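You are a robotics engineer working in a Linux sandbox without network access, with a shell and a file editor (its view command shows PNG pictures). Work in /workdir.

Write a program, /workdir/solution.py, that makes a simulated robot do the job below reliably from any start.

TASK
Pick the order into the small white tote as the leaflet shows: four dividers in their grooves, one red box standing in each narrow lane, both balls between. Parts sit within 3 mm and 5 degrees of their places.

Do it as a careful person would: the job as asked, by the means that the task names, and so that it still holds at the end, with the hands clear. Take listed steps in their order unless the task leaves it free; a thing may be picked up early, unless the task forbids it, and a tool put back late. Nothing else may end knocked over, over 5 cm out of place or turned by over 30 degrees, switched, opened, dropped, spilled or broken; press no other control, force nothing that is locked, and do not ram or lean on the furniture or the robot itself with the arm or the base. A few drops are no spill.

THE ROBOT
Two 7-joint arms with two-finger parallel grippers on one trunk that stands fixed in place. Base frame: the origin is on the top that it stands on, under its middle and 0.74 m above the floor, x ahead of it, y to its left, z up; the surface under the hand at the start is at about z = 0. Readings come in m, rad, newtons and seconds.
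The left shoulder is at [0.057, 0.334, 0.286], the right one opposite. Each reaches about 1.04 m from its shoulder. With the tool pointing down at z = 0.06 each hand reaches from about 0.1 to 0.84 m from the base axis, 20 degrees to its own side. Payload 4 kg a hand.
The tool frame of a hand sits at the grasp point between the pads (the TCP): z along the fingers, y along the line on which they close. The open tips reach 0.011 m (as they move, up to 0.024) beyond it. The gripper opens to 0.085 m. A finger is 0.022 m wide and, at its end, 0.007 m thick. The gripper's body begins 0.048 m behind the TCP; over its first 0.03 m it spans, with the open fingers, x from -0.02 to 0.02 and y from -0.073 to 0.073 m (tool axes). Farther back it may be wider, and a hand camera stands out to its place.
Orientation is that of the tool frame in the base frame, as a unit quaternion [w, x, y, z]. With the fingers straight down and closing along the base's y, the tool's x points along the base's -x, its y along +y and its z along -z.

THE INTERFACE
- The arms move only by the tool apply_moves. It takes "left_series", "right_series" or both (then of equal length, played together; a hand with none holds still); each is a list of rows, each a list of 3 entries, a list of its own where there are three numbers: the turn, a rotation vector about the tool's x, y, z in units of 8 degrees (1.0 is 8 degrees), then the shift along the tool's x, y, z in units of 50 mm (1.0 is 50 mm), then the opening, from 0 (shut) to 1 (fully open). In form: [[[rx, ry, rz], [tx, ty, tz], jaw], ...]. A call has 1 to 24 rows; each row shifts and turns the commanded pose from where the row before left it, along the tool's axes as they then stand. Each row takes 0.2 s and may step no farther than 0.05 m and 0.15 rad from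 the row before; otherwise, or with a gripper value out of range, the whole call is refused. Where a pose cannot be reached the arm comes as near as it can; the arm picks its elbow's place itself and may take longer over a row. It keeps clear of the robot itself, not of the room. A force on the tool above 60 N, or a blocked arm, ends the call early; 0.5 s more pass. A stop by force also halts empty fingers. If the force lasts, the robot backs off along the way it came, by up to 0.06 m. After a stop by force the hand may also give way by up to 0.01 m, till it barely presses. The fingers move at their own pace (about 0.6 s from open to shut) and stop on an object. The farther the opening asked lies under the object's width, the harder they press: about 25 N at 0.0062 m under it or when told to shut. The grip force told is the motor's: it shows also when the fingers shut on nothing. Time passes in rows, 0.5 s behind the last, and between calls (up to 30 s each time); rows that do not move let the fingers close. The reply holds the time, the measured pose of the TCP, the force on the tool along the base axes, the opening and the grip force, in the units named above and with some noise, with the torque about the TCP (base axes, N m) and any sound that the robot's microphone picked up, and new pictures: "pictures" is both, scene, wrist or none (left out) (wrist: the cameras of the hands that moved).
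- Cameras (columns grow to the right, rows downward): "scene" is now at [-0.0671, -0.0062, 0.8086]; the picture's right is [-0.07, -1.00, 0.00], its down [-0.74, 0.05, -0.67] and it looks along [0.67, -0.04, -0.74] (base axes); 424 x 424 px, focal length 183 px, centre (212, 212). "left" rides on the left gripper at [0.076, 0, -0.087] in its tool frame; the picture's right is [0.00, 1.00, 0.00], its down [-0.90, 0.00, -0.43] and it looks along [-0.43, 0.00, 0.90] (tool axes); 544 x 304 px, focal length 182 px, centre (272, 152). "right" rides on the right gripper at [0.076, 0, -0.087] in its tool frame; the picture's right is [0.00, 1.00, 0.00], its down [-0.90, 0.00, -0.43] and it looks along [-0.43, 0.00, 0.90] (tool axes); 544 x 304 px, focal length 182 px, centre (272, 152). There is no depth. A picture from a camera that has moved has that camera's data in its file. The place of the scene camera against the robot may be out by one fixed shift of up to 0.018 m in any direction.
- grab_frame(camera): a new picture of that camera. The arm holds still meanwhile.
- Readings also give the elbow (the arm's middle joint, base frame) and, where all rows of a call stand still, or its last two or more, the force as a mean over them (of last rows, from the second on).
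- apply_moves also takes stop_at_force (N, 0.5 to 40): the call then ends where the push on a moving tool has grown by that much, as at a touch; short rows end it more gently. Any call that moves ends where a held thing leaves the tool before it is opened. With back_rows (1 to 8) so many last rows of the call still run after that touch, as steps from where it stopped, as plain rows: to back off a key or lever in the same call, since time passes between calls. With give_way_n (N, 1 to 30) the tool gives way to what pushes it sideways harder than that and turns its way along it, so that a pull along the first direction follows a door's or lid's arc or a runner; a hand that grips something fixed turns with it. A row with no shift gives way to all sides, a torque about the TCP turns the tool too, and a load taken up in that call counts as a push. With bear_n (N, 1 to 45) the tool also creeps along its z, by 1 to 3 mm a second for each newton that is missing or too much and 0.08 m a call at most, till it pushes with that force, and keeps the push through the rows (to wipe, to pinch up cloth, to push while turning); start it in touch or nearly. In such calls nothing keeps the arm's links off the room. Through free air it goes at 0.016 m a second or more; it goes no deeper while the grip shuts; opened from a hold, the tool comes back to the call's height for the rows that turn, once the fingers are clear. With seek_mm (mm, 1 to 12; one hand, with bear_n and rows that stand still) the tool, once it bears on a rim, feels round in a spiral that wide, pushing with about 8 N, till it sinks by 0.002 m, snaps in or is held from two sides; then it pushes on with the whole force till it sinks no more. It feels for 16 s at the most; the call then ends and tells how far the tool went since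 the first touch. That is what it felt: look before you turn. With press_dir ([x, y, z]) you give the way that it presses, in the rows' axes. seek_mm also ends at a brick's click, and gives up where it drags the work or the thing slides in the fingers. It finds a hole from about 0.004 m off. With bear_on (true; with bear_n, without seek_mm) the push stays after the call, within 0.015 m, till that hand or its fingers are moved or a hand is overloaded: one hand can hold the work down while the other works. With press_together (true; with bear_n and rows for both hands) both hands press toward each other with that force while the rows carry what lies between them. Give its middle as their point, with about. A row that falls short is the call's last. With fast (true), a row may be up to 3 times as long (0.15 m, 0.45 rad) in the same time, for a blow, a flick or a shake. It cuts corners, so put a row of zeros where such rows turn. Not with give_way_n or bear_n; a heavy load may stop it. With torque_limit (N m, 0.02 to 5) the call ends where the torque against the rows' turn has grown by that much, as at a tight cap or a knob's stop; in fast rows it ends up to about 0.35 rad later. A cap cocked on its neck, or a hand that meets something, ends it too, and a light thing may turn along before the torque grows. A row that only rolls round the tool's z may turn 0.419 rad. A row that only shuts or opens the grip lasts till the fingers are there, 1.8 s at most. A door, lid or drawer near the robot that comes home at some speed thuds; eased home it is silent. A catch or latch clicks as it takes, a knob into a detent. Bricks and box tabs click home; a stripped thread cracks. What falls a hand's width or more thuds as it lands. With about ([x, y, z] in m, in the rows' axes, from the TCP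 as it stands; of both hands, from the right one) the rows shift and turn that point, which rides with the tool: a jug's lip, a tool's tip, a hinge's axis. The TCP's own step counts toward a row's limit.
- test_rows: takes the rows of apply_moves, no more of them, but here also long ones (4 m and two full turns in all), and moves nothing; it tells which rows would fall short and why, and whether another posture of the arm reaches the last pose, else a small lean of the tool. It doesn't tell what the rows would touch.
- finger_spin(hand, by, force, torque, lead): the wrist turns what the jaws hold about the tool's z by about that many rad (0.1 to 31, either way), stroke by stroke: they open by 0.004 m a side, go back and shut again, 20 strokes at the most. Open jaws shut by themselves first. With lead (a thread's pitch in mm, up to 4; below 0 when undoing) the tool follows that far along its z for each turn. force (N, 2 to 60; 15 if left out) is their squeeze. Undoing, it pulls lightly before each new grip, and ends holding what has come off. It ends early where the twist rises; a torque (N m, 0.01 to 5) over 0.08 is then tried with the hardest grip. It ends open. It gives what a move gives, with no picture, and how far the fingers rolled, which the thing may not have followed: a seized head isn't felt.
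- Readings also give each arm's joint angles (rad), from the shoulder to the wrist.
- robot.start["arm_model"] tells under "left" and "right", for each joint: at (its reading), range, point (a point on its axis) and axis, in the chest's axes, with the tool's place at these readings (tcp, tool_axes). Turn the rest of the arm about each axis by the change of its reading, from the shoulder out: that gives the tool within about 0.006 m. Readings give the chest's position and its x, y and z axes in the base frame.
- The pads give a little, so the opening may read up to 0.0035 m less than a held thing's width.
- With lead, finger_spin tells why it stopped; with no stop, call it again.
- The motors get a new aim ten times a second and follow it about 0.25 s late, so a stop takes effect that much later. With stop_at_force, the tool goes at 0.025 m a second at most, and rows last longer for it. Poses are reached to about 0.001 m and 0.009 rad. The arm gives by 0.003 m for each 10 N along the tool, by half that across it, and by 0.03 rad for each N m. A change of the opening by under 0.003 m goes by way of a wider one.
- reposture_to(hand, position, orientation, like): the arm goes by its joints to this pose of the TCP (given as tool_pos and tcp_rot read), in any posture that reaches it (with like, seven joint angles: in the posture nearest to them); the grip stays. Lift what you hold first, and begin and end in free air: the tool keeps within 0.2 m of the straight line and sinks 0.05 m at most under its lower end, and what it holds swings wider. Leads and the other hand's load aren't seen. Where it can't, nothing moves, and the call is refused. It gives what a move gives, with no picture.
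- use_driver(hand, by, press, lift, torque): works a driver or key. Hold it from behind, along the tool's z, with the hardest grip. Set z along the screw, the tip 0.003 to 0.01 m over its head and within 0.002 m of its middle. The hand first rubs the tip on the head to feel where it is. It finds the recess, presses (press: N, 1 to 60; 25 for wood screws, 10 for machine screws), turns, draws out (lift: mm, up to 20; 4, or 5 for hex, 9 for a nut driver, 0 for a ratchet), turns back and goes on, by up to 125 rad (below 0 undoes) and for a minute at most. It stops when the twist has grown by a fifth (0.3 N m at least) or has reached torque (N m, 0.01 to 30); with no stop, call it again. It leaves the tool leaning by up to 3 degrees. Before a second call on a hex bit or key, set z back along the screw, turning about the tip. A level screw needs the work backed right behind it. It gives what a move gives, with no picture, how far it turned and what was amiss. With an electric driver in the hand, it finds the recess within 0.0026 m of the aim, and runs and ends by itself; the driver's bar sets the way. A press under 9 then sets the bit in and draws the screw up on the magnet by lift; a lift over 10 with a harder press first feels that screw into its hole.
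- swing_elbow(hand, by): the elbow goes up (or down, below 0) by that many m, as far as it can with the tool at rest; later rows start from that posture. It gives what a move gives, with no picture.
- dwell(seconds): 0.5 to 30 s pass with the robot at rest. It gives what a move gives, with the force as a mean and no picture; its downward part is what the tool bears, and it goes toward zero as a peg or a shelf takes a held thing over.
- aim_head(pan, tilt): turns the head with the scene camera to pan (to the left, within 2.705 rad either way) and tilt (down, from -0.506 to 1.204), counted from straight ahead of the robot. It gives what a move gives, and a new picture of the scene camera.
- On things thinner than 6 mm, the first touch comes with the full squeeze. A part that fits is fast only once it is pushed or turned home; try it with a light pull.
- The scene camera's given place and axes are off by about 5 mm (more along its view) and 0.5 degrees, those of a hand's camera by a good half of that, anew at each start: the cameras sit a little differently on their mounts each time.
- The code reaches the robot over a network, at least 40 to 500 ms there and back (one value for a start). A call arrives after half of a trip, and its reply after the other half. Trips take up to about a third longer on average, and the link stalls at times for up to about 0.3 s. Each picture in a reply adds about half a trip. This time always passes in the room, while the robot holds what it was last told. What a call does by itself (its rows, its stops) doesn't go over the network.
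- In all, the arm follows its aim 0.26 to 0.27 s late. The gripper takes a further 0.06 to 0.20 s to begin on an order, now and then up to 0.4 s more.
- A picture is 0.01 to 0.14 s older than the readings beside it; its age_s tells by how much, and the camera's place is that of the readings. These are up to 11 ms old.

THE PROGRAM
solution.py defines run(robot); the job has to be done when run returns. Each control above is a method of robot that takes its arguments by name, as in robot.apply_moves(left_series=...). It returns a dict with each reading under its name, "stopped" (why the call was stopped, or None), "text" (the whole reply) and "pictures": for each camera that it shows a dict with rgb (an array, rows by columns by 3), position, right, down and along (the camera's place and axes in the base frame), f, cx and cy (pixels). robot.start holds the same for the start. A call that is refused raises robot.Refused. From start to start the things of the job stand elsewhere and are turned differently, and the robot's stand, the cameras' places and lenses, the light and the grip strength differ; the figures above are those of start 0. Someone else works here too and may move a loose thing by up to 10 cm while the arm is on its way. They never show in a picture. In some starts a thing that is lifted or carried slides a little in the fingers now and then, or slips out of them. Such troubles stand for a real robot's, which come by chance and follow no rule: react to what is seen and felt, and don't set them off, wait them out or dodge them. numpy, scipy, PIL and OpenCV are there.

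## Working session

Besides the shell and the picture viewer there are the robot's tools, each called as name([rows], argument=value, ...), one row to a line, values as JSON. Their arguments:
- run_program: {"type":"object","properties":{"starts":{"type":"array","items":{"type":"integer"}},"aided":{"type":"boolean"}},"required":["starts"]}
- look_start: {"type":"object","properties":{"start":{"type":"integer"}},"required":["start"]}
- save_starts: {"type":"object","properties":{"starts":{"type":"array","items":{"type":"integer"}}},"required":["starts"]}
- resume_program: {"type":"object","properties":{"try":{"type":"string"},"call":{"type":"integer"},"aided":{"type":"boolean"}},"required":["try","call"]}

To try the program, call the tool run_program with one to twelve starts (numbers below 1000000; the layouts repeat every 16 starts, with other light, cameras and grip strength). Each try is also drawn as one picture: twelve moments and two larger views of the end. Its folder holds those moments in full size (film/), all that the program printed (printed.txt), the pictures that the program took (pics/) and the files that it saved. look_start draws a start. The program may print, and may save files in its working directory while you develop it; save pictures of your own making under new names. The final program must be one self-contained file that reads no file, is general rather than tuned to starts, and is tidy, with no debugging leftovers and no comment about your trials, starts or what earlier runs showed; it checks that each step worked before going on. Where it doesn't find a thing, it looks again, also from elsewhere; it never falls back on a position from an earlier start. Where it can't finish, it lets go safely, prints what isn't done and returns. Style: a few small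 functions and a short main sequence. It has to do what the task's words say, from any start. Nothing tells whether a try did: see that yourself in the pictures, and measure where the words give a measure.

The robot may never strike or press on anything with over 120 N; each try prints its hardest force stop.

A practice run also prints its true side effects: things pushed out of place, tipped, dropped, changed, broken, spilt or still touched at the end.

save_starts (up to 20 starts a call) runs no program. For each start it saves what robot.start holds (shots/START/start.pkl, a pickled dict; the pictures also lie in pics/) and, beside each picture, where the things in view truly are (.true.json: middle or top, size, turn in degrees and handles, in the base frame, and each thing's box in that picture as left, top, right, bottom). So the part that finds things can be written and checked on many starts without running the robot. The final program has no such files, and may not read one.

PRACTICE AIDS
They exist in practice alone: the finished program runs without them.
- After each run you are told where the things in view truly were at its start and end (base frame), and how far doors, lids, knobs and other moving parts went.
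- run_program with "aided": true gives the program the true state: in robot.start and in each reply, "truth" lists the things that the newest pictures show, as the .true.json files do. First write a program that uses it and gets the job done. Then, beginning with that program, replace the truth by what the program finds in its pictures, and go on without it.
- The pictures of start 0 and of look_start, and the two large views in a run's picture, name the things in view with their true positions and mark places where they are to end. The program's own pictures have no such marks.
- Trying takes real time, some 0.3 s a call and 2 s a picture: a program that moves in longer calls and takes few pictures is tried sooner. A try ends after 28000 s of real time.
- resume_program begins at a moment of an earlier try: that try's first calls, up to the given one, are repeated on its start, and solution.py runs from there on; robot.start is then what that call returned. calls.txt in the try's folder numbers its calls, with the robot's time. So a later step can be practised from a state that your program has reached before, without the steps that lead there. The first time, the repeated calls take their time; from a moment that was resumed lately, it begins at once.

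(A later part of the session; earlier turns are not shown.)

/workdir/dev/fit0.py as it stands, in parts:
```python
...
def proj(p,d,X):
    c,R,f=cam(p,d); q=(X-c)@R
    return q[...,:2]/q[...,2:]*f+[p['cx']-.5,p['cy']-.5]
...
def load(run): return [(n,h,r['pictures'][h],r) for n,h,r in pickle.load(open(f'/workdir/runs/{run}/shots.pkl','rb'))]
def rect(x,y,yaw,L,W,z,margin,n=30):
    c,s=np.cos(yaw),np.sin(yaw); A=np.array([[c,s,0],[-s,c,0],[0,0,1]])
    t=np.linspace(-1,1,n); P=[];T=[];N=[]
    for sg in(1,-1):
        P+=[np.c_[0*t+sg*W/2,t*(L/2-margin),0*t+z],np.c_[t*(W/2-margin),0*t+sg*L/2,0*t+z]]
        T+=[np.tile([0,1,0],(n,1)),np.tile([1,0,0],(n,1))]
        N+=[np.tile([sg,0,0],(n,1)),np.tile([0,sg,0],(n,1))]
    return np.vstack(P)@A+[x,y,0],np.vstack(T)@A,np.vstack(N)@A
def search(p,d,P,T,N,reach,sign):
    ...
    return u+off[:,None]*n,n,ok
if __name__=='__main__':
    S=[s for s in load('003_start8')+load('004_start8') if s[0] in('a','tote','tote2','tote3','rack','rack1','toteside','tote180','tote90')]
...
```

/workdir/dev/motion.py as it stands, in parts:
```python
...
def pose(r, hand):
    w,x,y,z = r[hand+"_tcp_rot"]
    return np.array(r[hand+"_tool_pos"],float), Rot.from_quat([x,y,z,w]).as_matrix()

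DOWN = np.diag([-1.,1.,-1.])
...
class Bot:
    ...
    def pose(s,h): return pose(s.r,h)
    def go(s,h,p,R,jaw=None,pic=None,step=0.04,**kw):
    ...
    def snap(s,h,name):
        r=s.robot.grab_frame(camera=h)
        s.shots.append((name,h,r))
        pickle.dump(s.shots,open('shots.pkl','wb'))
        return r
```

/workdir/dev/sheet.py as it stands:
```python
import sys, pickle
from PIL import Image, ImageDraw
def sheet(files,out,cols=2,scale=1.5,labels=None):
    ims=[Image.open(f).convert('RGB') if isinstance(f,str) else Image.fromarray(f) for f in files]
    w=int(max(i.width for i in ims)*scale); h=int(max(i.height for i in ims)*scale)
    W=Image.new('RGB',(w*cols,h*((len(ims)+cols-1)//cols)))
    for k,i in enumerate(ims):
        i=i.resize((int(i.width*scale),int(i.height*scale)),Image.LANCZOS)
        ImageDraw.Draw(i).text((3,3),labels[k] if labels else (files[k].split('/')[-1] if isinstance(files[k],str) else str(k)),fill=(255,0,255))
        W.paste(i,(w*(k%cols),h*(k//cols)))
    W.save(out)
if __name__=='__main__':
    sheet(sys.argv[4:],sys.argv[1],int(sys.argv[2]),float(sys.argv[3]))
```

```bash
cd /workdir; cat > dev/fit1.py <<'EOF'
import sys; sys.path.insert(0,'/workdir/dev')
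from fit0 import *
S=[s for s in load('003_start8')+load('004_start8') if s[0] in('a','tote','tote2','tote3','tote180','tote90','leaf6','leaf7','leaf')]
x=np.array([0,0,0,0,0,0,0, .475,0,0, .247,.166,.075, .207,.126,.074])
def model(x): return [rect(*x[7:10],*x[10:13],.012),rect(*x[7:10],*x[13:16],.008)]
for reach in(7,5,3,2,2):
    M=[[search(s[2],x[:7],*m,reach,sg) for m,sg in zip(model(x),(-1,1))] for s in S]
    def res(x,sep=False):
        mm=model(x); r=[[((proj(s[2],x[:7],m[0])-u)*n).sum(1)[ok] for m,(u,n,ok) in zip(mm,ms)] for s,ms in zip(S,M)]
        if sep: return r
        return np.concatenate([b for a in r for b in a]+[[(x[12]-.075)*0,x[6]*1e5]])
    o=least_squares(res,x,loss='cauchy',f_scale=.3,x_scale=1e-3); x=o.x
    print(x*1000,np.median(abs(o.fun)))
for s,r in zip(S,res(x,True)): print(s[0],[(len(a),float(round(np.median(a),2)),float(round(np.median(abs(a)),2))) for a in r if len(a)])
np.save('/tmp/x.npy',x)
EOF
python3 dev/fit1.py; python3 -c "
import pickle
S=pickle.load(open('/workdir/runs/004_start8/shots.pkl','rb'))
r=S[-2][2]; print(r.keys()); print(r['truth']); print({k:v for k,v in r['pictures']['left'].items() if k!='rgb'}, r['left_tool_pos'],r['left_tcp_rot'])
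"
```

```text
[  0.538  -2.129   1.615   1.411   5.177   4.109  -0.    475.716  -0.036   0.519 247.001 165.905  74.33  207.027 125.859  73.037] 0.1534337747299998
[  0.519  -2.093   1.539   1.38    5.162   4.354  -0.    475.715  -0.039   0.541 246.962 165.86   74.447 206.997 125.839  73.135] 0.16519417113224272
[  0.532  -2.068   1.491   1.239   5.102   4.327  -0.    475.718  -0.043   0.565 246.885 165.811  74.558 206.942 125.808  73.219] 0.14657262586450975
[  0.531  -2.1     1.504   1.147   5.11    4.291  -0.    475.718  -0.043   0.603 246.933 165.836  74.516 206.942 125.81   73.196] 0.14510802768583936
[  0.531  -2.1     1.506   1.157   5.112   4.295  -0.    475.717  -0.044   0.605 246.934 165.838  74.511 206.944 125.811  73.192] 0.14477508701690905
a [(120, -0.09, 0.15), (119, -0.09, 0.3)]
tote [(105, 0.09, 0.13), (106, 0.13, 0.16)]
tote2 [(68, -0.06, 0.11), (110, -0.06, 0.09)]
tote3 [(85, -0.19, 0.19), (97, 0.02, 0.09)]
leaf [(81, -0.08, 0.17), (96, 0.1, 0.22)]
leaf [(52, -0.11, 0.19), (34, -0.15, 0.18)]
leaf6 [(37, 0.22, 0.23), (25, 0.0, 0.09)]
leaf7 [(40, 0.18, 0.22), (32, -0.08, 0.14)]
tote180 [(104, 0.07, 0.14), (101, 0.08, 0.1)]
tote90 [(72, -0.02, 0.08), (111, -0.02, 0.17)]
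dict_keys(['stopped', 'text', 'taken', 'truth', 'pictures'])
[{'name': 'short divider', 'centre': [0.44, 0.209, 0.036], 'size': [0.003, 0.124, 0.062], 'yaw': 90.0, 'tilt': 3, 'foot_top_z': [0.005, 0.067]}, {'name': 'short divider', 'centre': [0.44, 0.251, 0.036], 'size': [0.003, 0.124, 0.062], 'yaw': 90.0, 'tilt': 3, 'foot_top_z': [0.005, 0.067]}, {'name': 'short divider', 'centre': [0.44, 0.299, 0.036], 'size': [0.003, 0.124, 0.062], 'yaw': 90.0, 'tilt': 3, 'foot_top_z': [0.005, 0.067]}, {'name': 'short divider', 'centre': [0.44, 0.341, 0.036], 'size': [0.003, 0.124, 0.062], 'yaw': 90.0, 'tilt': 3, 'foot_top_z': [0.005, 0.067]}, {'name': 'small red box', 'centre': [0.475, -0.372, 0.05], 'size': [0.115, 0.09, 0.02], 'yaw': -180.0, 'tilt': 90, 'foot_top_z': [0.005, 0.095]}, {'name': 'small red box', 'centre': [0.475, -0.317, 0.05], 'size': [0.115, 0.09, 0.02], 'yaw': -180.0, 'tilt': 90, 'foot_top_z': [0.005, 0.095]}, {'name': 'small red box', 'centre': [0.475, -0.262, 0.05], 'size': [0.115, 0.09, 0.02], 'yaw': -180.0, 'tilt': 90, 'foot_top_z': [0.005, 0.095]}, {'name': 'small red box', 'centre': [0.475, -0.207, 0.05], 'size': [0.115, 0.09, 0.02], 'yaw': -180.0, 'tilt': 90, 'foot_top_z': [0.005, 0.095]}, {'name': 'toy football', 'centre': [0.595, 0.22, 0.029], 'size': [0.05, 0.05, 0.05], 'yaw': 100.0, 'tilt': 46, 'foot_top_z': [-0.012, 0.071]}, {'name': 'toy ball', 'centre': [0.595, 0.31, 0.029], 'size': [0.05, 0.05, 0.05], 'yaw': 100.0, 'tilt': 46, 'foot_top_z': [-0.012, 0.071]}, {'name': 'small order tote', 'centre': [0.475, 0.0, 0.038], 'size': [0.247, 0.166, 0.075], 'yaw': 90.0, 'tilt': 0, 'foot_top_z': [0.0, 0.075]}, {'name': 'leaflet', 'centre': [0.208, 0.033, 0.133], 'size': [0.42, 0.193, 0.265], 'yaw': 97.0, 'tilt': 0, 'foot_top_z': [0.0, 0.265]}]Traceback (most recent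 call last):
  File "<string>", line 4, in <module>
    r=S[-2][2]; print(r.keys()); print(r['truth']); print({k:v for k,v in r['pictures']['left'].items() if k!='rgb'}, r['left_tool_pos'],r['left_tcp_rot'])
                                                                                                                      ~^^^^^^^^^^^^^^^^^
KeyError: 'left_tool_pos'
```

```bash
cd /workdir; cat > dev/rect1.py <<'EOF'
import sys; sys.path.insert(0,'/workdir/dev')
from fit0 import *
S={s[0]:s for s in load('003_start8')[::-1]+load('004_start8')}
S.update({s[0]:s for s in load('003_start8') if s[0].startswith('tote') or s[0].startswith('rack')})
x=np.load('/tmp/x.npy'); d=x[:7]; o=np.array([x[7],x[8],0])
def ortho(name,O,U,V,ur,vr,k=10,grid=10):
    p=S[name][2]
    u=np.arange(ur[0],ur[1],1/k); v=np.arange(vr[0],vr[1],1/k)
    X=np.array(O)+u[None,:,None]*np.array(U)*1e-3+v[:,None,None]*np.array(V)*1e-3
    q=proj(p,d,X).astype(np.float32)
    im=cv2.remap(p['rgb'],q[...,0],q[...,1],cv2.INTER_CUBIC)
    for a in range(ur[0],ur[1]):
        if a%grid==0:
            cv2.line(im,((a-ur[0])*k,0),((a-ur[0])*k,12),(255,0,0)); cv2.putText(im,str(a),((a-ur[0])*k+2,22),0,.4,(255,0,0))
        cv2.line(im,((a-ur[0])*k,0),((a-ur[0])*k,4),(255,0,0))
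    for a in range(vr[0],vr[1]):
        if a%grid==0:
            cv2.line(im,(0,(a-vr[0])*k),(im.shape[1],(a-vr[0])*k),(0,0,255)); cv2.putText(im,str(a),(2,(a-vr[0])*k-2),0,.4,(255,0,0))
    return im
if __name__=='__main__':
    ims=[ortho(n,o+[-.059,0,0],[0,1,0],[0,0,-1],(-85,85),(-78,-45)) for n in('leaf6','leaf7','tote180')]
    ims+=[ortho(n,o+[0,0,.065],[0,1,0],[1,0,0],(-85,85),(-68,-50)) for n in('tote2',)]
    ims+=[ortho(n,o+[-.059,0,0],[0,1,0],[0,0,-1],(-85,85),(-15,5)) for n in('leaf6',)]
    cv2.imwrite('/tmp/a.png',np.vstack(ims)[...,::-1])
EOF
python3 dev/rect1.py
```

```text
(no output)
```

View /tmp/a.png

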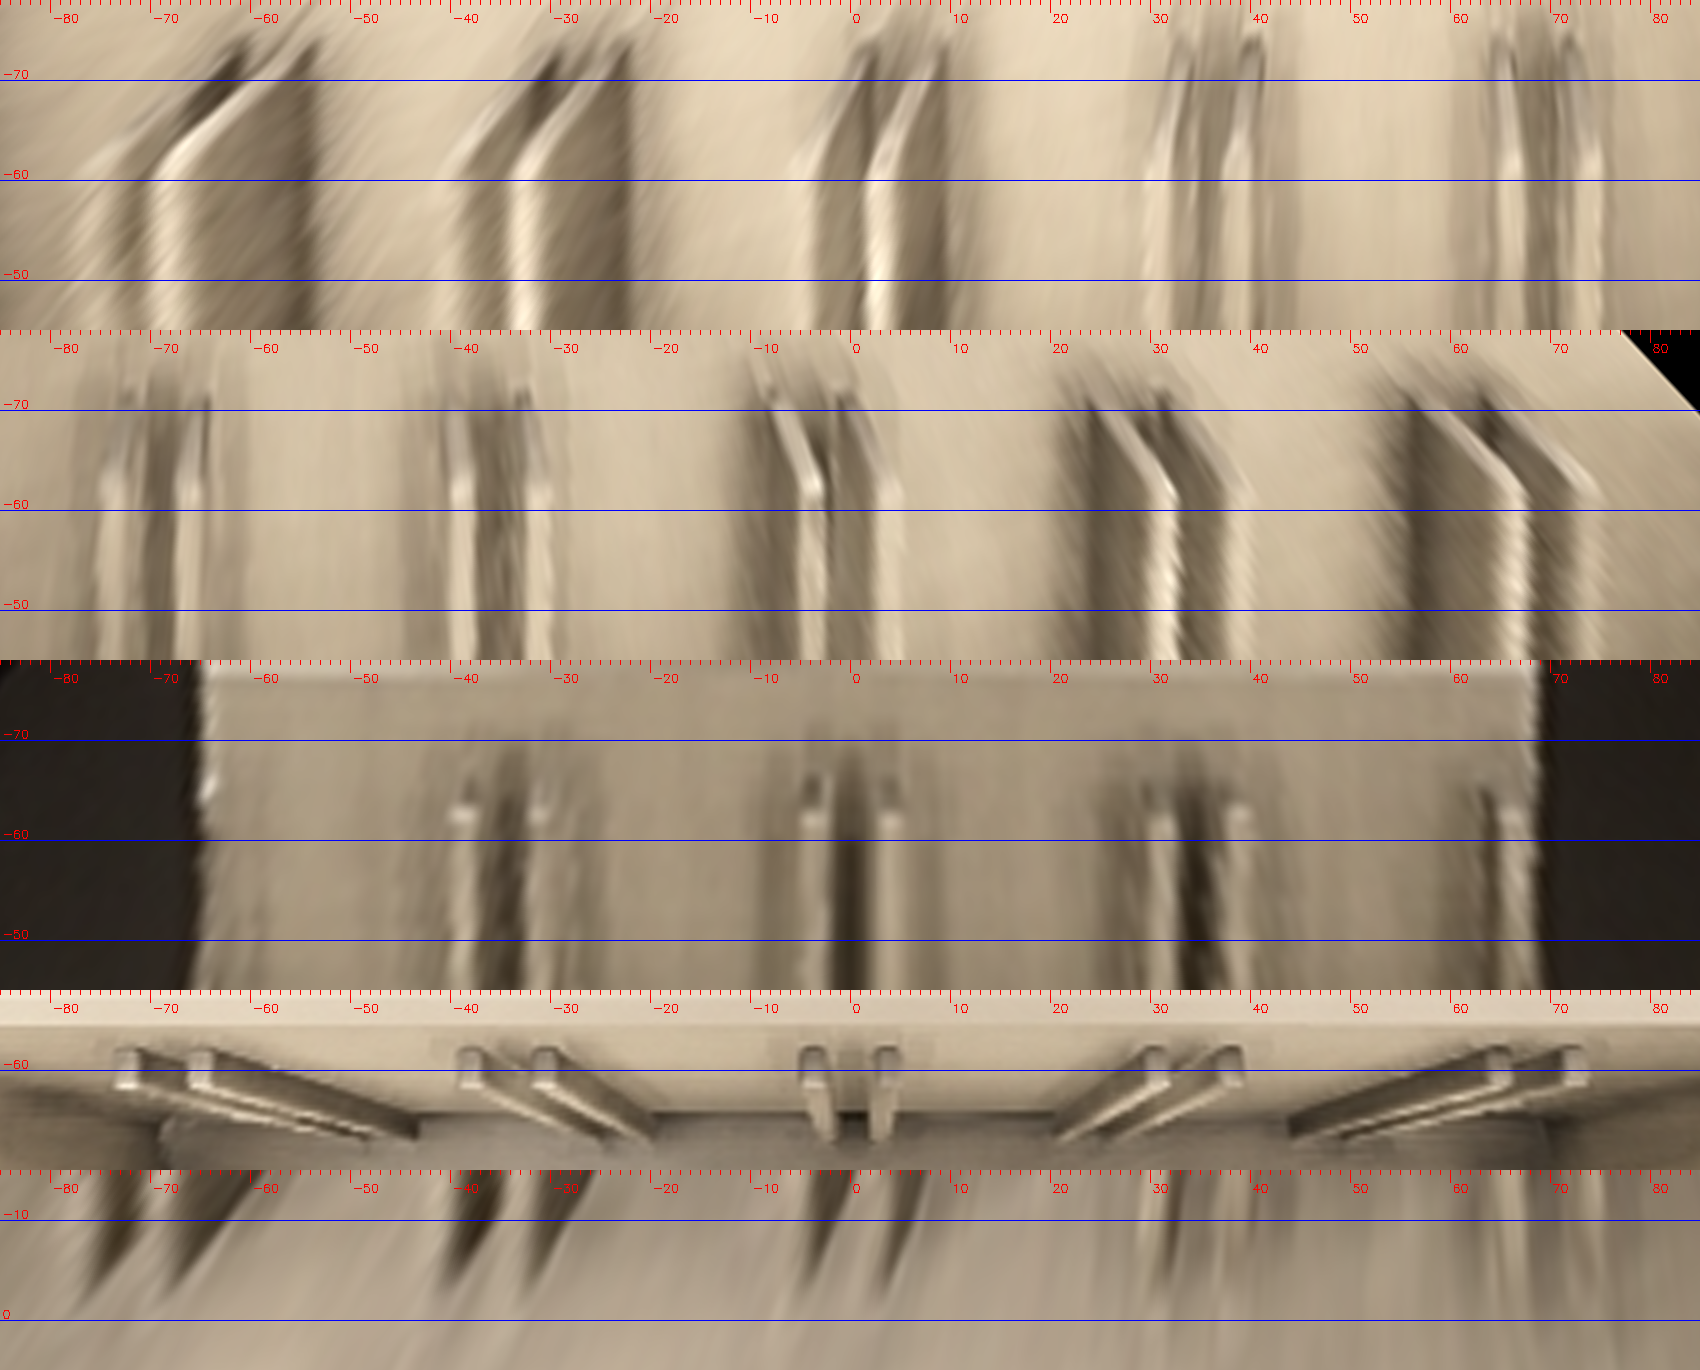

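```bash
cd /workdir
cat dev/motion.py > solution.py; cat >> solution.py <<'EOF'

def run(robot):
    b=Bot(robot)
    def fine(h,p,R,jaw=None,n=3,**k):
        for i in range(n): b.go(h,p,R,jaw,**k)
    def tr(name):
        r=b.snap('left',name)
        print([(t['name'][-7:],t['centre'],t['yaw'],t['tilt']) for t in r['truth'] if 'divid' in t['name'] or 'ball' in t['name']])
    b.go('right',[0.5,-0.2,0.2],DOWN)
    T=np.array([.4757,0,0])
    for k,(y,g) in enumerate([(.209,-.07),(.251,-.035),(.299,.035),(.341,.07)]):
        b.go('left',[.44,y,.14],DOWN,.3)
        fine('left',[.44,y,.105],DOWN,.3,n=4 if k==0 else 2)
        b.snap('left','pre%d'%k)
        fine('left',[.44,y,.067],DOWN,.3,n=2)
        b.go('left',[.44,y,.067],DOWN,0)
        print(b.r['left_grasp_force'],b.r['left_ft_torque'])
        b.snap('left','grip%d'%k)
        b.go('left',[.44,y,.17],DOWN,0,step=.02)
        tr('lift%d'%k)
        b.go('left',T+[0,g,.17],DOWN,0)
        fine('left',T+[0,g,.142],DOWN,0)
        tr('over%d'%k); b.snap('right','overR%d'%k)
        for z in (.13,.12,.11,.09,.07,.06):
            b.go('left',T+[0,g,z],DOWN,0,step=.005,stop_at_force=4)
            if b.r['stopped']: break
        print(b.r['text'][:420])
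        tr('in%d'%k)
        p,R=b.pose('left')
        b.go('left',p,R,.15)
        b.go('left',p+[0,0,.08],R,.15)
        tr('done%d'%k)
EOF
```

```text
(no output)
```

run_program(starts=[8], aided=true)

```text
start 8: the program ran to its end; ended at 147 s after 107 calls; force stops 0; side effects: none; picture: runs/005_start8/film.png
truly, at the start (base frame, m): short divider middle [0.44, 0.209, 0.036], turned 90.0 degrees; short divider middle [0.44, 0.251, 0.036], turned 90.0 degrees; short divider middle [0.44, 0.299, 0.036], turned 90.0 degrees; short divider middle [0.44, 0.341, 0.036], turned 90.0 degrees; small red box middle [0.475, -0.372, 0.05], turned -180.0 degrees; small red box middle [0.475, -0.317, 0.05], turned -180.0 degrees; small red box middle [0.475, -0.262, 0.05], turned -180.0 degrees; small red box middle [0.475, -0.207, 0.05], turned -180.0 degrees; toy football middle [0.595, 0.22, 0.029], turned 100.0 degrees; toy ball middle [0.595, 0.31, 0.029], turned 100.0 degrees; small order tote middle [0.475, 0.0, 0.038], turned 90.0 degrees; leaflet middle [0.208, 0.033, 0.133], turned 97.0 degrees
truly, at the end (base frame, m): short divider middle [0.476, -0.07, 0.036], turned 90.0 degrees; short divider middle [0.475, -0.036, 0.036], turned 90.0 degrees; short divider middle [0.476, 0.034, 0.036], turned 90.0 degrees; short divider middle [0.476, 0.069, 0.036], turned 90.0 degrees; small red box middle [0.475, -0.372, 0.05], turned -180.0 degrees; small red box middle [0.475, -0.317, 0.05], turned -180.0 degrees; small red box middle [0.475, -0.262, 0.05], turned -180.0 degrees; small red box middle [0.475, -0.207, 0.05], turned -180.0 degrees; toy football middle [0.595, 0.22, 0.029], turned 100.0 degrees; toy ball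 middle [0.595, 0.31, 0.029], turned 100.0 degrees; small order tote middle [0.476, 0.0, 0.038], turned 90.0 degrees; leaflet middle [0.208, 0.033, 0.133], turned 97.0 degrees
-0.3, 0.0, 0.3] w 0.003 t 128.9
left go [0.4757 0.07   0.142 ] err [1.2 0.8 0.4] [-0.11 -0.11 -0.11] F [-0.3, 0.2, 0.5] w 0.003 t 130.0
left go [0.4757 0.07   0.142 ] err [-0.4 -0.9  0.2] [-0.11 -0.11 -0.11] F [0.6, 0.3, 0.4] w 0.003 t 131.2
[('divider', [0.475, -0.069, 0.036], 90.0, 0), ('divider', [0.475, -0.035, 0.036], 90.0, 0), ('divider', [0.476, 0.035, 0.036], 90.0, 0), ('divider', [0.476, 0.069, 0.111], 90.0, 0), ('ootball', [0.595, 0.22, 0.029], 100.0, 46), ('oy ball', [0.595, 0.31, 0.029], 100.0, 46)]
left go [0.4757 0.07   0.13  ] err [ 1.1 -0.5  2.5] [0.   0.   0.46] F [-0.8, -0.6, 0.8] w 0.003 t 134.1
left go [0.4757 0.07   0.12  ] err [ 0.   0.6 -1.1] [ 0.46  0.   -0.11] F [0.2, -0.5, -0.5] w 0.003 t 135.6
left go [0.4757 0.07   0.11  ] err [0.1 0.8 0.4] [ 0.    0.   -0.11] F [0.0, -0.6, 0.4] w 0.003 t 137.0
left go [0.4757 0.07   0.09  ] err [ 0.2  0.7 -0.5] [-0.11  0.    0.  ] F [-0.4, 0.0, -0.4] w 0.003 t 138.9
left go [0.4757 0.07   0.07  ] err [-1.   0.1 -0.2] [ 0.    0.   -0.11] F [-0.7, 1.0, -0.2] w 0.003 t 140.7
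stopped stopped in row 2 (left hand): the force on the tool changed by as much as was asked; the commanded pose now lies on the row's line, as far along as the tool got
left go [0.4757 0.07   0.06  ] err [ 0.6 -0.8  7.4] [-0.11  0.   -0.11] F [0.8, 0.2, 1.2] w 0.003 t 142.2
time_s: 142.2
left_tool_pos: [0.4763, 0.0692, 0.0674]
left_tcp_rot: [0.0, 0.001, 1.0, -0.001]
left_force: [0.8, 0.2, 1.2]
left_ft_torque: [0.01, -0.01, 0.02]
left_grip_width: 0.003
left_grasp_force: 18.6
left_joint angles: [0.253, 0.777, -0.492, 1.658, 0.468, 0.826, 2.194]
left_elbow: [0.3431, 0.262, 0.5896]
right_tool_pos: [0.4992, -0.2016, 0.201]
right_tcp_rot: [0.0, 0.0, 1.0, 0.0]
right_force: [0.0, 0.3, 0.5]
righ
[('divider', [0.476, -0.07, 0.036], 90.0, 0), ('divider', [0.475, -0.036, 0.036], 90.0, 0), ('divider', [0.476, 0.034, 0.036], 90.0, 0), ('divider', [0.476, 0.069, 0.036], 90.0, 0), ('ootball', [0.595, 0.22, 0.029], 100.0, 46), ('oy ball', [0.595, 0.31, 0.029], 100.0, 46)]
left go [0.4763 0.0692 0.0674] err [0.  0.1 0. ] [0. 0. 0.] F [0.2, -0.4, -0.4] w 0.0126 t 144.4
left go [0.4763 0.0692 0.1474] err [ 0.3 -1.1  1.1] [-0.   -0.11  0.11] F [-1.2, 0.6, -0.1] w 0.0126 t 146.1
[('divider', [0.476, -0.07, 0.036], 90.0, 0), ('divider', [0.475, -0.036, 0.036], 90.0, 0), ('divider', [0.476, 0.034, 0.036], 90.0, 0), ('divider', [0.476, 0.069, 0.036], 90.0, 0), ('ootball', [0.595, 0.22, 0.029], 100.0, 46), ('oy ball', [0.595, 0.31, 0.029], 100.0, 46)]
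```

```bash
cd /workdir/runs/005_start8; grep -v -e "^\[(" -e "^left_" -e "^right_" printed.txt | head -48 | cut -c1-130; python3 - <<'EOF'
import sys; sys.path.insert(0,'/workdir/dev')
from fit0 import load
from sheet import sheet
S={s[0]:s for s in load('005_start8')}
n=['pre0','grip0','over0','overR0','in3','done3']
sheet([S[k][2]['rgb'] for k in n],'/tmp/a.png',2,1.6,n)
EOF
```

```text
right go [ 0.5 -0.2  0.2] err [-0.6 -1.8  0.6] [0.   0.23 0.11] F [-0.9, 0.4, -0.6] w 0.0851 t 1.6
left go [0.44  0.209 0.14 ] err [-3.7 -0.9  1.2] [0.11 0.34 0.  ] F [0.4, 0.2, 0.0] w 0.0256 t 3.7
left go [0.44  0.209 0.105] err [ 3.6 -0.3  0.5] [ 0.11 -0.34  0.  ] F [0.7, -0.8, -0.5] w 0.0256 t 4.9
left go [0.44  0.209 0.105] err [ 0.6  0.8 -0.1] [-0.46  0.11  0.  ] F [0.5, 0.3, -0.1] w 0.0256 t 6.1
left go [0.44  0.209 0.105] err [-0.4 -0.1 -0.3] [0.11 0.23 0.  ] F [0.1, -0.2, 0.0] w 0.0256 t 7.2
left go [0.44  0.209 0.105] err [ 0.   1.  -0.4] [ 0.11 -0.46  0.  ] F [-0.5, 0.5, -0.2] w 0.0256 t 8.3
left go [0.44  0.209 0.067] err [ 0.  -1.3  0.6] [0.11 0.23 0.11] F [-0.1, 0.1, 0.1] w 0.0256 t 10.2
left go [0.44  0.209 0.067] err [ 0.8 -0.2 -1.1] [0.11 0.11 0.  ] F [0.1, -0.2, -0.2] w 0.0256 t 11.4
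left go [0.44  0.209 0.067] err [ 0.7 -0.7 -0.7] [-0.23 -0.34  0.  ] F [0.1, -0.7, 1.1] w 0.0032 t 13.1
18.5 [0.02, -0.04, 0.04]
left go [0.44  0.209 0.17 ] err [0.8 0.7 1.3] [-0.23  0.23  0.  ] F [0.2, -0.6, -0.6] w 0.0032 t 15.9
left go [ 0.4757 -0.07    0.17  ] err [-0.2  0.2 -3.1] [ 0.   -0.11  0.11] F [0.3, 1.0, 0.5] w 0.0032 t 19.1
left go [ 0.4757 -0.07    0.142 ] err [ 0.1 -1.   0.9] [ 0.46 -0.23  0.  ] F [0.4, 0.3, 0.3] w 0.0032 t 20.2
left go [ 0.4757 -0.07    0.142 ] err [-1.1  0.2 -0.9] [-0.11  0.34  0.  ] F [-0.2, -0.3, 1.2] w 0.0032 t 21.4
left go [ 0.4757 -0.07    0.142 ] err [-0.2  0.2  0.3] [-0.11 -0.23  0.  ] F [-0.1, -0.2, 0.1] w 0.0032 t 22.6
left go [ 0.4757 -0.07    0.13  ] err [-0.2  0.9 -0.5] [-0.11 -0.11  0.  ] F [-0.8, 0.0, 0.1] w 0.0032 t 25.4
left go [ 0.4757 -0.07    0.12  ] err [0.5 0.3 0.2] [0.46 0.23 0.  ] F [-0.1, 0.3, -0.1] w 0.0032 t 26.8
left go [ 0.4757 -0.07    0.11  ] err [-1.1 -0.4 -0.2] [-0.11  0.23  0.  ] F [1.0, 0.3, 0.0] w 0.0032 t 28.4
left go [ 0.4757 -0.07    0.09  ] err [ 0.5 -1.  -0.2] [-0.11 -0.23  0.  ] F [-0.4, 0.4, -1.0] w 0.0032 t 30.2
left go [ 0.4757 -0.07    0.07  ] err [1.4 1.7 0.8] [-0.11 -0.23  0.11] F [-0.1, 0.6, -0.3] w 0.0032 t 31.9
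stopped stopped in row 3 (left hand): the force on the tool changed by as much as was asked; the commanded pose now lies on the ro
left go [ 0.4757 -0.07    0.06  ] err [0.8 1.4 8.8] [-0.11 -0.11 -0.23] F [0.3, -0.4, -0.3] w 0.0032 t 33.4
time_s: 33.4
left go [ 0.4765 -0.0686  0.0688] err [ 0.5 -0.5  0. ] [ 0.    0.57 -0.  ] F [0.4, -0.1, 0.2] w 0.0126 t 35.9
left go [ 0.4765 -0.0686  0.1488] err [-2.3  0.1  3.1] [-0.   -0.46 -0.11] F [-0.3, -0.2, 0.1] w 0.0126 t 37.5
left go [0.44  0.251 0.14 ] err [-2.7  0.8  0.9] [0.   0.11 0.11] F [-0.2, 1.5, -0.3] w 0.0259 t 41.0
left go [0.44  0.251 0.105] err [ 2.   1.3 -1. ] [ 0.23  0.23 -0.23] F [-0.2, -0.2, -0.4] w 0.0259 t 42.3
left go [0.44  0.251 0.105] err [ 1.   0.7 -0.7] [-0.23  0.11  0.34] F [0.1, -0.1, -0.5] w 0.0259 t 43.4
left go [0.44  0.251 0.067] err [ 0.9 -0.4 -0.8] [ 0.23 -0.34 -0.23] F [-0.8, -0.3, 0.2] w 0.0259 t 45.2
left go [0.44  0.251 0.067] err [-0.3 -0.8  0.3] [-0.23  0.11  0.23] F [0.3, -0.2, -0.1] w 0.0259 t 46.4
left go [0.44  0.251 0.067] err [-0.4  0.1  0. ] [ 0.46  0.23 -0.11] F [0.6, 3.7, -1.2] w 0.0031 t 48.0
18.2 [0.11, -0.05, 0.04]
left go [0.44  0.251 0.17 ] err [-1.8 -0.8  0.5] [-0.46 -0.57 -0.11] F [-0.5, 0.6, 0.7] w 0.0031 t 50.8
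left go [ 0.4757 -0.035   0.17  ] err [ 2.   1.1 -4.5] [0.11 0.11 0.  ] F [0.0, 0.6, 0.8] w 0.0031 t 54.1
left go [ 0.4757 -0.035   0.142 ] err [-1.7 -1.8  2.1] [0.23 0.11 0.  ] F [-0.8, 0.2, 0.0] w 0.0031 t 55.3
left go [ 0.4757 -0.035   0.142 ] err [ 0.6  1.4 -0.5] [-0.46  0.11  0.  ] F [0.0, 0.5, -0.5] w 0.0031 t 56.4
left go [ 0.4757 -0.035   0.142 ] err [-0.2 -0.1  1.6] [ 0.23  0.11 -0.11] F [0.3, -0.6, 0.2] w 0.0031 t 57.6
left go [ 0.4757 -0.035   0.13  ] err [0.6 0.1 0.6] [ 0.23 -0.46  0.  ] F [0.7, -0.7, -0.6] w 0.0031 t 60.5
left go [ 0.4757 -0.035   0.12  ] err [ 0.2 -0.6 -1.1] [-0.34  0.23  0.  ] F [0.4, 0.5, 0.3] w 0.0031 t 62.0
left go [ 0.4757 -0.035   0.11  ] err [ 0.  -0.5  0.3] [0.23 0.23 0.  ] F [-0.3, -0.3, -1.1] w 0.0031 t 63.4
left go [ 0.4757 -0.035   0.09  ] err [0.1 0.6 0.2] [-0.34 -0.34  0.  ] F [-0.5, 0.0, -1.0] w 0.0031 t 65.3
left go [ 0.4757 -0.035   0.07  ] err [-0.6  0.1  0.2] [0.23 0.23 0.  ] F [0.5, -0.4, -0.2] w 0.0031 t 67.3
stopped stopped in row 3 (left hand): the force on the tool changed by as much as was asked; the commanded pose now lies on the ro
left go [ 0.4757 -0.035   0.06  ] err [-0.5  0.1  7.2] [0.23 0.23 0.  ] F [-0.4, 0.9, 0.0] w 0.0031 t 68.8
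time_s: 68.8
ri
left go [ 0.4752 -0.0349  0.0672] err [ 0.1 -0.1  0.1] [-0.11 -0.23  0.11] F [0.7, -1.0, 0.0] w 0.0126 t 71.0
left go [ 0.4752 -0.0349  0.1472] err [ 1. -1.  0.] [-0.11 -0.23  0.11] F [-0.6, -0.5, -0.2] w 0.0126 t 73.2
```

View /tmp/a.png

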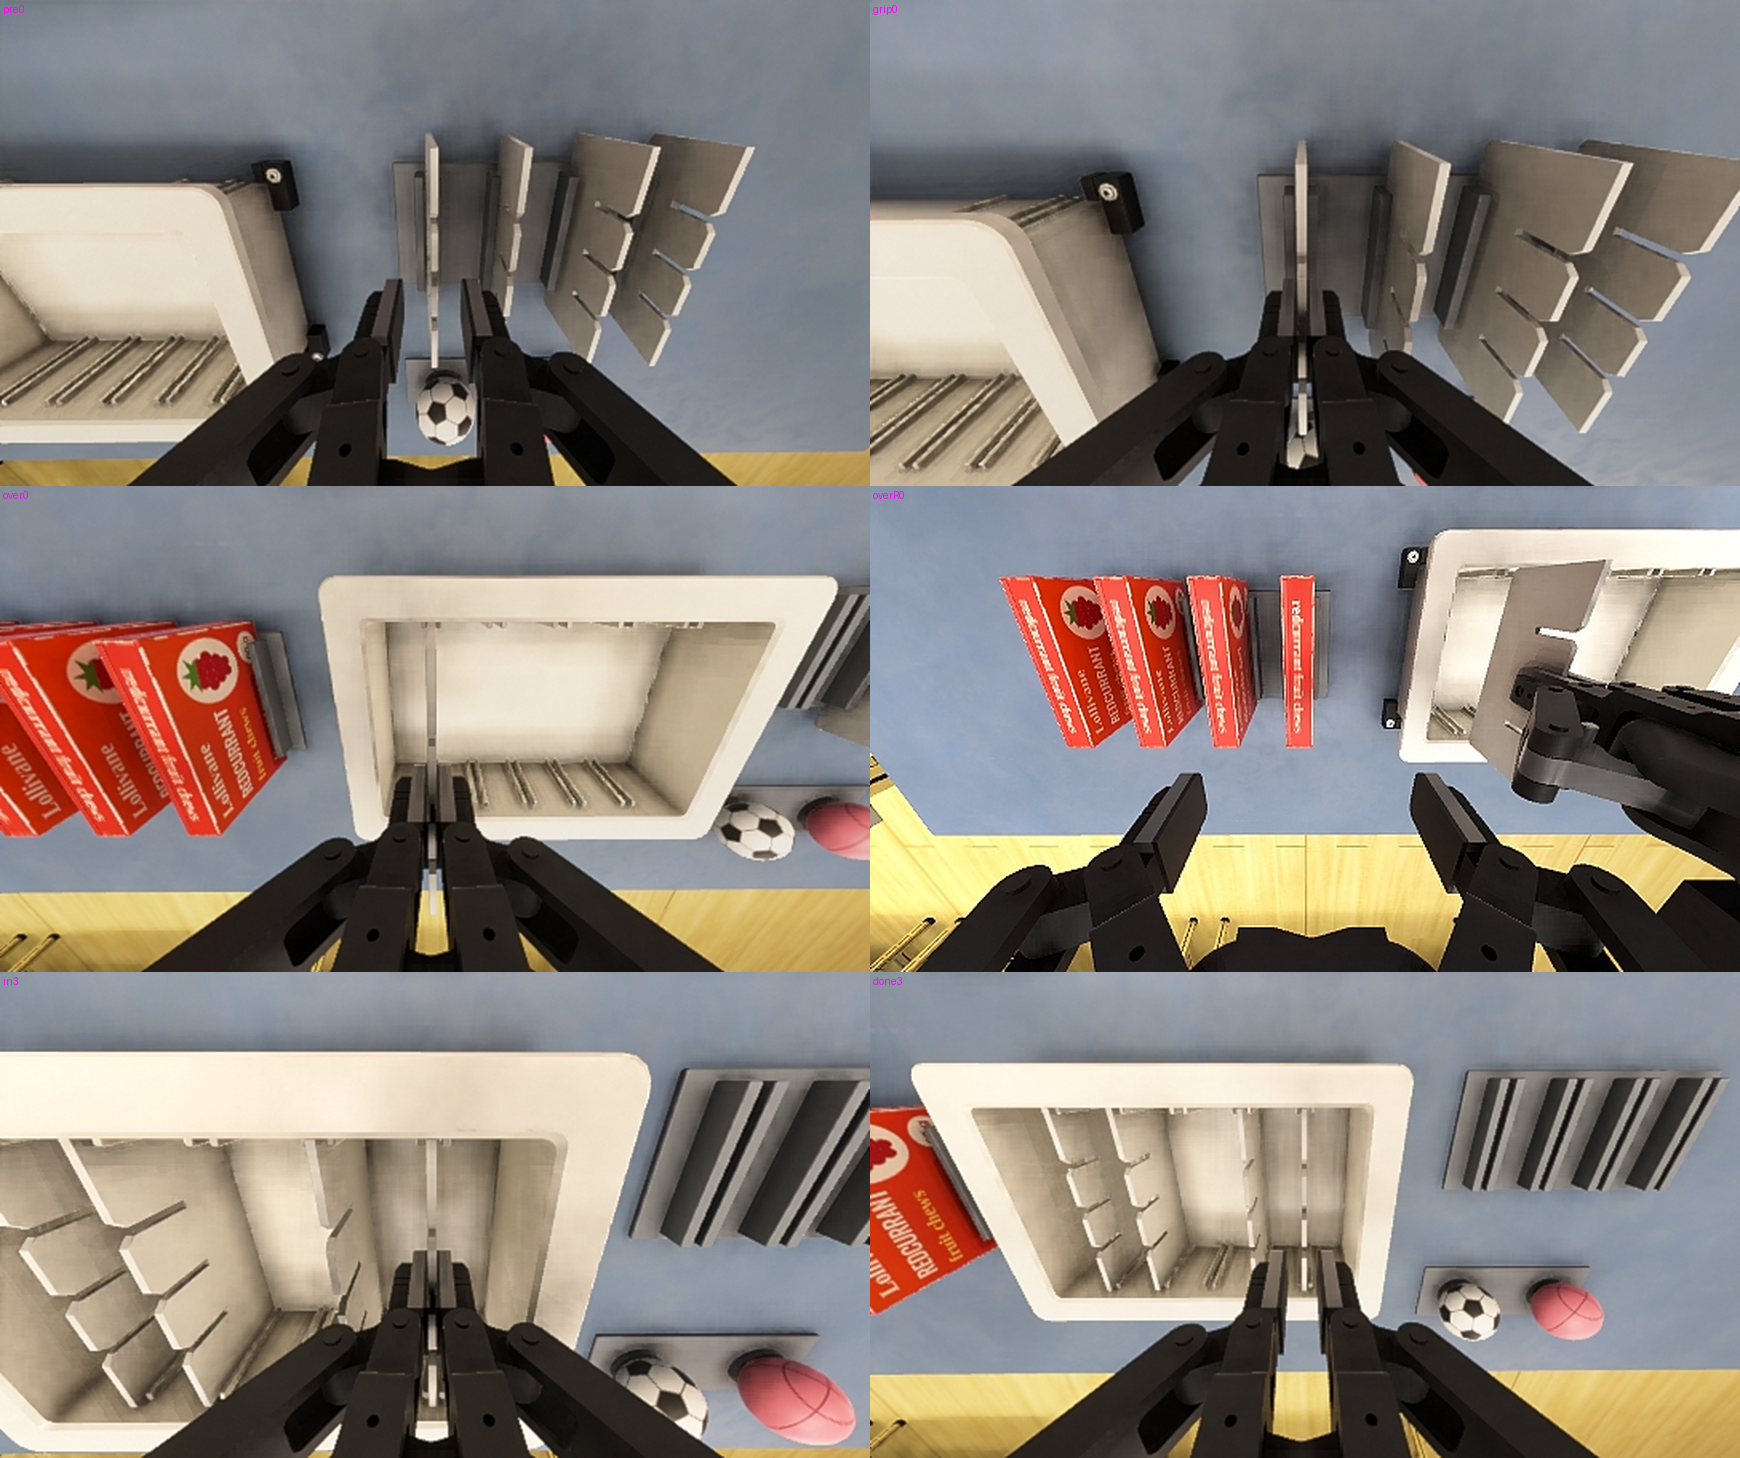

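```bash
cd /workdir; cat > dev/motion.py <<'EOF'
import numpy as np, pickle
from scipy.spatial.transform import Rotation as Rot
np.set_printoptions(suppress=True)
def pose(r, hand):
    w,x,y,z = r[hand+"_tcp_rot"]
    return np.array(r[hand+"_tool_pos"],float), Rot.from_quat([x,y,z,w]).as_matrix()

DOWN = np.diag([-1.,1.,-1.])
def Rz(a): return Rot.from_euler('z',a,degrees=True).as_matrix()
def Ry(a): return Rot.from_euler('y',a,degrees=True).as_matrix()
def Rx(a): return Rot.from_euler('x',a,degrees=True).as_matrix()

def rows_to(p0,R0,p1,R1,jaw,step=0.04,turn=0.13):
    rv = Rot.from_matrix(R0.T@R1).as_rotvec()
    n = max(1,int(np.ceil(max(np.linalg.norm(p1-p0)/step, np.linalg.norm(rv)/turn))))
    rows=[]; R=R0
    for i in range(n):
        rows.append([list(map(float,rv/n/np.radians(8))), list(map(float,R.T@(p1-p0)/n/0.05)), float(jaw)])
        R=R@Rot.from_rotvec(rv/n).as_matrix()
    return rows

class Bot:
    def __init__(s,robot):
        s.robot=robot; s.r=robot.start; s.jaw={'left':1,'right':1}; s.shots=[]
        s.cmd={h:pose(s.r,h) for h in s.jaw}
    def pose(s,h): return pose(s.r,h)
    def go(s,h,p,R,jaw=None,pic=None,step=0.04,**kw):
        if jaw is not None: s.jaw[h]=jaw
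        p0,R0=s.cmd[h]; p=np.array(p,float)
        rows=rows_to(p0,R0,p,R,s.jaw[h],step); n=len(rows)
        s.cmd[h]=(p,R)
        while rows:
            k=dict(kw); k[h+'_series']=rows[:24]; rows=rows[24:]
            s.r=s.robot.apply_moves(**k)
            if s.r['stopped']:
                print('stopped',s.r['stopped'])
                d=p-p0; t=(s.pose(h)[0]-p0)@d/max(d@d,1e-12)
                s.cmd[h]=(p0+t*d,R0@Rot.from_rotvec(t*Rot.from_matrix(R0.T@R).as_rotvec()).as_matrix()); break
        p1,R1=s.pose(h)
        extra=[l for l in s.r['text'].split('\n') if not l.startswith(('left_','right_','time_s','chest','head','left joints','right joints','stopped'))]
        print(h[0],np.round(p*1000,1),'d%.0f n%d'%(1000*np.linalg.norm(p-p0),n),'err',np.round((p1-p)*1000,1),np.round(np.degrees(Rot.from_matrix(R1@R.T).as_rotvec()),2),'F',s.r[h+'_force'],'w',s.r[h+'_grip_width'],'j7',s.r[h+'_joint angles'][6],'t',s.r['time_s'],*extra)
        if pic: s.snap(h,pic)
    def snap(s,h,name):
        r=s.robot.grab_frame(camera=h)
        s.shots.append((name,h,r))
        pickle.dump(s.shots,open('shots.pkl','wb'))
        return r
EOF
cat dev/motion.py > solution.py; cat >> solution.py <<'EOF'

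def run(robot):
    b=Bot(robot)
    truth=robot.start['truth']
    def things(name,t=None): return [x for x in (t or truth) if name in x['name']]
    tote=things('tote')[0]; yaw=tote['yaw']-90; A=Rz(yaw); T=np.array(tote['centre'])*[1,1,0]; R=A@DOWN
    W=lambda x,y,z: T+A@np.array([x,y,z])
    def tr(h,name,what):
        r=b.snap(h,name)
        print('TRUTH',name,[(np.round(1000*A.T@(t['centre']-T)).astype(int).tolist(),round(t['yaw']-yaw),t['tilt']) for t in r['truth'] if what in t['name']])
        return r['truth']
    print(robot.test_rows(left_series=[[[0,0,0],[0,0,1],1],[[0,0,-20],[10,0,1],1]]))
    b.go('right',W(0,-.28,.25),R)
    for k,(y,g) in enumerate([(.209,-.07),(.251,-.035),(.299,.035),(.341,.07)]):
        b.go('left',W(-.035,y,.17),R,.3)
        b.go('left',W(-.035,y,.105),R,.3)
        tr('left','pre%d'%k,'divid')
        b.go('left',W(-.035,y,.067),R,.3,step=.02)
        b.go('left',W(-.035,y,.067),R,0)
        b.go('left',W(-.035,y,.17),R,0,step=.02)
        b.go('left',W(0,g,.17),R,0)
        b.go('left',W(0,g,.142),R,0)
        tr('left','over%d'%k,'divid')
        b.go('left',W(0,g,.12),R,0,step=.005,stop_at_force=4)
        if not b.r['stopped']: b.go('left',W(0,g,.06),R,0,step=.005,stop_at_force=4)
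        p,_=b.cmd['left']
        b.go('left',p,R,.15)
        b.go('left',p+[0,0,.1],R,.15)
    tr('left','dividers','divid')
    b.go('left',W(.05,.28,.25),R)
    for k,(y,g) in enumerate([(-.207,.0875),(-.262,.0525),(-.317,-.0525),(-.372,-.0875)]):
        b.go('right',W(0,y,.21),R,.45)
        b.go('right',W(0,y,.135),R,.45)
        tr('right','bpre%d'%k,'box')
        b.go('right',W(0,y,.097),R,.45,step=.02)
        b.go('right',W(0,y,.097),R,0)
        b.go('right',W(0,y,.21),R,0,step=.02)
        b.go('right',W(0,g,.21),R,0)
        b.go('right',W(0,g,.19),R,0)
        tr('right','bover%d'%k,'box')
        b.go('right',W(0,g,.09),R,0,step=.005,stop_at_force=4)
        p,_=b.cmd['right']
        b.go('right',p,R,.3)
        b.go('right',p+[0,0,.11],R,.3)
    tr('right','boxes','box')
    b.go('right',W(0,-.28,.25),R)
    Rb=Rz(90)@R
    for k,(y,g) in enumerate([(.22,.027),(.31,-.027)]):
        b.go('left',W(.12,y,.18),Rb,.85)
        b.go('left',W(.12,y,.09),Rb,.85)
        tr('left','lpre%d'%k,'ball')
        b.go('left',W(.12,y,.041),Rb,step=.02)
        b.go('left',W(.12,y,.041),Rb,0.45)
        b.go('left',W(.12,y,.16),Rb,step=.02)
        b.go('left',W(g,0,.16),Rb)
        tr('left','lover%d'%k,'ball')
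        b.go('left',W(g,0,.04),Rb,step=.005,stop_at_force=3)
        p,_=b.cmd['left']
        tr('left','lin%d'%k,'ball')
        b.go('left',p+[0,0,.004],Rb)
        b.go('left',p+[0,0,.004],Rb,.63)
        tr('left','lrel%d'%k,'ball')
        b.go('left',p+[0,0,.1],Rb)
        tr('left','lup%d'%k,'ball')
        robot.dwell(seconds=3)
        tr('left','lup%d'%k,'ball')
    b.go('left',W(.05,.28,.25),R)
EOF
```

```text
(no output)
```

run_program(starts=[8], aided=true)

```text
start 8: the program ran to its end; ended at 257 s after 141 calls; force stops 0; side effects: none; picture: runs/006_start8/film.png
truly, at the start (base frame, m): short divider middle [0.44, 0.209, 0.036], turned 90.0 degrees; short divider middle [0.44, 0.251, 0.036], turned 90.0 degrees; short divider middle [0.44, 0.299, 0.036], turned 90.0 degrees; short divider middle [0.44, 0.341, 0.036], turned 90.0 degrees; small red box middle [0.475, -0.372, 0.05], turned -180.0 degrees; small red box middle [0.475, -0.317, 0.05], turned -180.0 degrees; small red box middle [0.475, -0.262, 0.05], turned -180.0 degrees; small red box middle [0.475, -0.207, 0.05], turned -180.0 degrees; toy football middle [0.595, 0.22, 0.029], turned 100.0 degrees; toy ball middle [0.595, 0.31, 0.029], turned 100.0 degrees; small order tote middle [0.475, 0.0, 0.038], turned 90.0 degrees; leaflet middle [0.208, 0.033, 0.133], turned 97.0 degrees
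truly, at the end (base frame, m): short divider middle [0.477, -0.072, 0.036], turned 90.0 degrees; short divider middle [0.478, -0.036, 0.036], turned 90.0 degrees; short divider middle [0.476, 0.033, 0.036], turned 90.0 degrees; short divider middle [0.477, 0.069, 0.036], turned 90.0 degrees; small red box middle [0.474, -0.372, 0.05], turned -179.0 degrees; small red box middle [0.48, -0.056, 0.05], turned -180.0 degrees; small red box middle [0.48, 0.05, 0.05], turned -180.0 degrees; small red box middle [0.478, 0.084, 0.05], turned 180.0 degrees; toy football middle [0.499, -0.001, 0.03], turned 104.0 degrees; toy ball middle [0.446, 0.002, 0.03], turned 106.0 degrees; small order tote middle [0.477, -0.002, 0.038], turned 90.0 degrees; leaflet middle [0.208, 0.033, 0.133], turned 97.0 degrees
  0.  40.] d120 n24 err [-1.8 -4.2 38.3] [-0.08  0.24  0.  ] F [-0.5, 0.0, 1.8] w 0.0494 j7 0.84 t 211.3
TRUTH lin0 [([25, -1, 73], 107, 50), ([120, 310, 29], 100, 46)]
l [502.    0.   82.3] d4 n1 err [-1.8 -4.3  0.5] [-0.08  0.24  0.  ] F [0.1, 0.3, -0.3] w 0.0494 j7 0.841 t 213.1
l [502.    0.   82.3] d0 n1 err [-2.3 -4.5 -0.2] [-0.08  0.24  0.  ] F [-1.3, -0.2, 0.2] w 0.0537 j7 0.841 t 214.5
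TRUTH lrel0 [([24, -1, 30], 104, 48), ([120, 310, 29], 100, 46)]
l [502.    0.  178.3] d96 n3 err [-1.4 -2.7 -0.9] [-0.24  0.08  0.  ] F [0.6, -0.1, 0.7] w 0.0541 j7 0.853 t 216.7
TRUTH lup0 [([24, -1, 30], 104, 48), ([120, 310, 29], 100, 46)]
TRUTH lup0 [([24, -1, 30], 104, 48), ([120, 310, 29], 100, 46)]
l [595. 310. 180.] d324 n9 err [-8.5 -5.  -0.4] [-0.08  0.24  0.  ] F [-1.4, 0.2, -0.1] w 0.0728 j7 1.461 t 225.5
l [595. 310.  90.] d90 n3 err [-3.3 -3.7  0.4] [-0.08  0.24  0.  ] F [-0.6, -0.2, -1.0] w 0.0728 j7 1.445 t 227.8
TRUTH lpre1 [([24, -1, 30], 104, 48), ([120, 310, 29], 100, 46)]
l [595. 310.  41.] d49 n3 err [-2.8 -5.4  1.3] [-0.08  0.24  0.  ] F [-0.3, -0.3, -0.8] w 0.0728 j7 1.431 t 230.0
l [595. 310.  41.] d0 n1 err [-2.9 -5.3  1.3] [-0.08  0.24  0.  ] F [0.5, -0.3, 0.6] w 0.0498 j7 1.431 t 231.6
l [595. 310. 160.] d119 n6 err [-2.6 -6.3 -0.3] [-0.08  0.24  0.  ] F [0.6, 0.7, -1.1] w 0.0498 j7 1.457 t 233.8
l [448.   0. 160.] d343 n9 err [-0.4 -5.7 -2. ] [0.   0.16 0.  ] F [0.7, 0.2, -0.5] w 0.0498 j7 0.782 t 236.5
TRUTH lover1 [([24, -1, 30], 104, 48), ([-27, 0, 151], 104, 49)]
stopped stopped in row 16 (left hand): the force on the tool changed by as much as was asked; the commanded pose now lies on the row's line, as far along as the tool got
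l [448.   0.  40.] d120 n24 err [-1.6 -4.7 50.5] [-0.08  0.24  0.  ] F [0.4, -0.7, 0.2] w 0.0498 j7 0.768 t 241.3
TRUTH lin1 [([24, -1, 30], 104, 48), ([-29, 1, 84], 104, 49)]
l [448.    0.   94.5] d4 n1 err [-2.7 -3.6 -0.3] [-0.08  0.24  0.  ] F [0.7, 0.0, 0.0] w 0.0498 j7 0.768 t 243.2
l [448.    0.   94.5] d0 n1 err [-2.  -3.6  0.6] [-0.08  0.24  0.  ] F [1.4, -0.6, 1.7] w 0.0541 j7 0.768 t 244.5
TRUTH lrel1 [([24, -1, 30], 104, 48), ([-29, 2, 30], 106, 50)]
l [448.    0.  190.5] d96 n3 err [-2.8 -1.6 -1.8] [-0.08  0.24  0.  ] F [0.0, 0.1, 0.2] w 0.0541 j7 0.785 t 247.6
TRUTH lup1 [([24, -1, 30], 104, 48), ([-29, 2, 30], 106, 50)]
TRUTH lup1 [([24, -1, 30], 104, 48), ([-29, 2, 30], 106, 50)]
l [525. 280. 250.] d296 n13 err [-4.1 -6.5 -2.4] [-0.11 -0.11 -0.23] F [0.6, -1.3, 0.3] w 0.0541 j7 2.817 t 256.3
```

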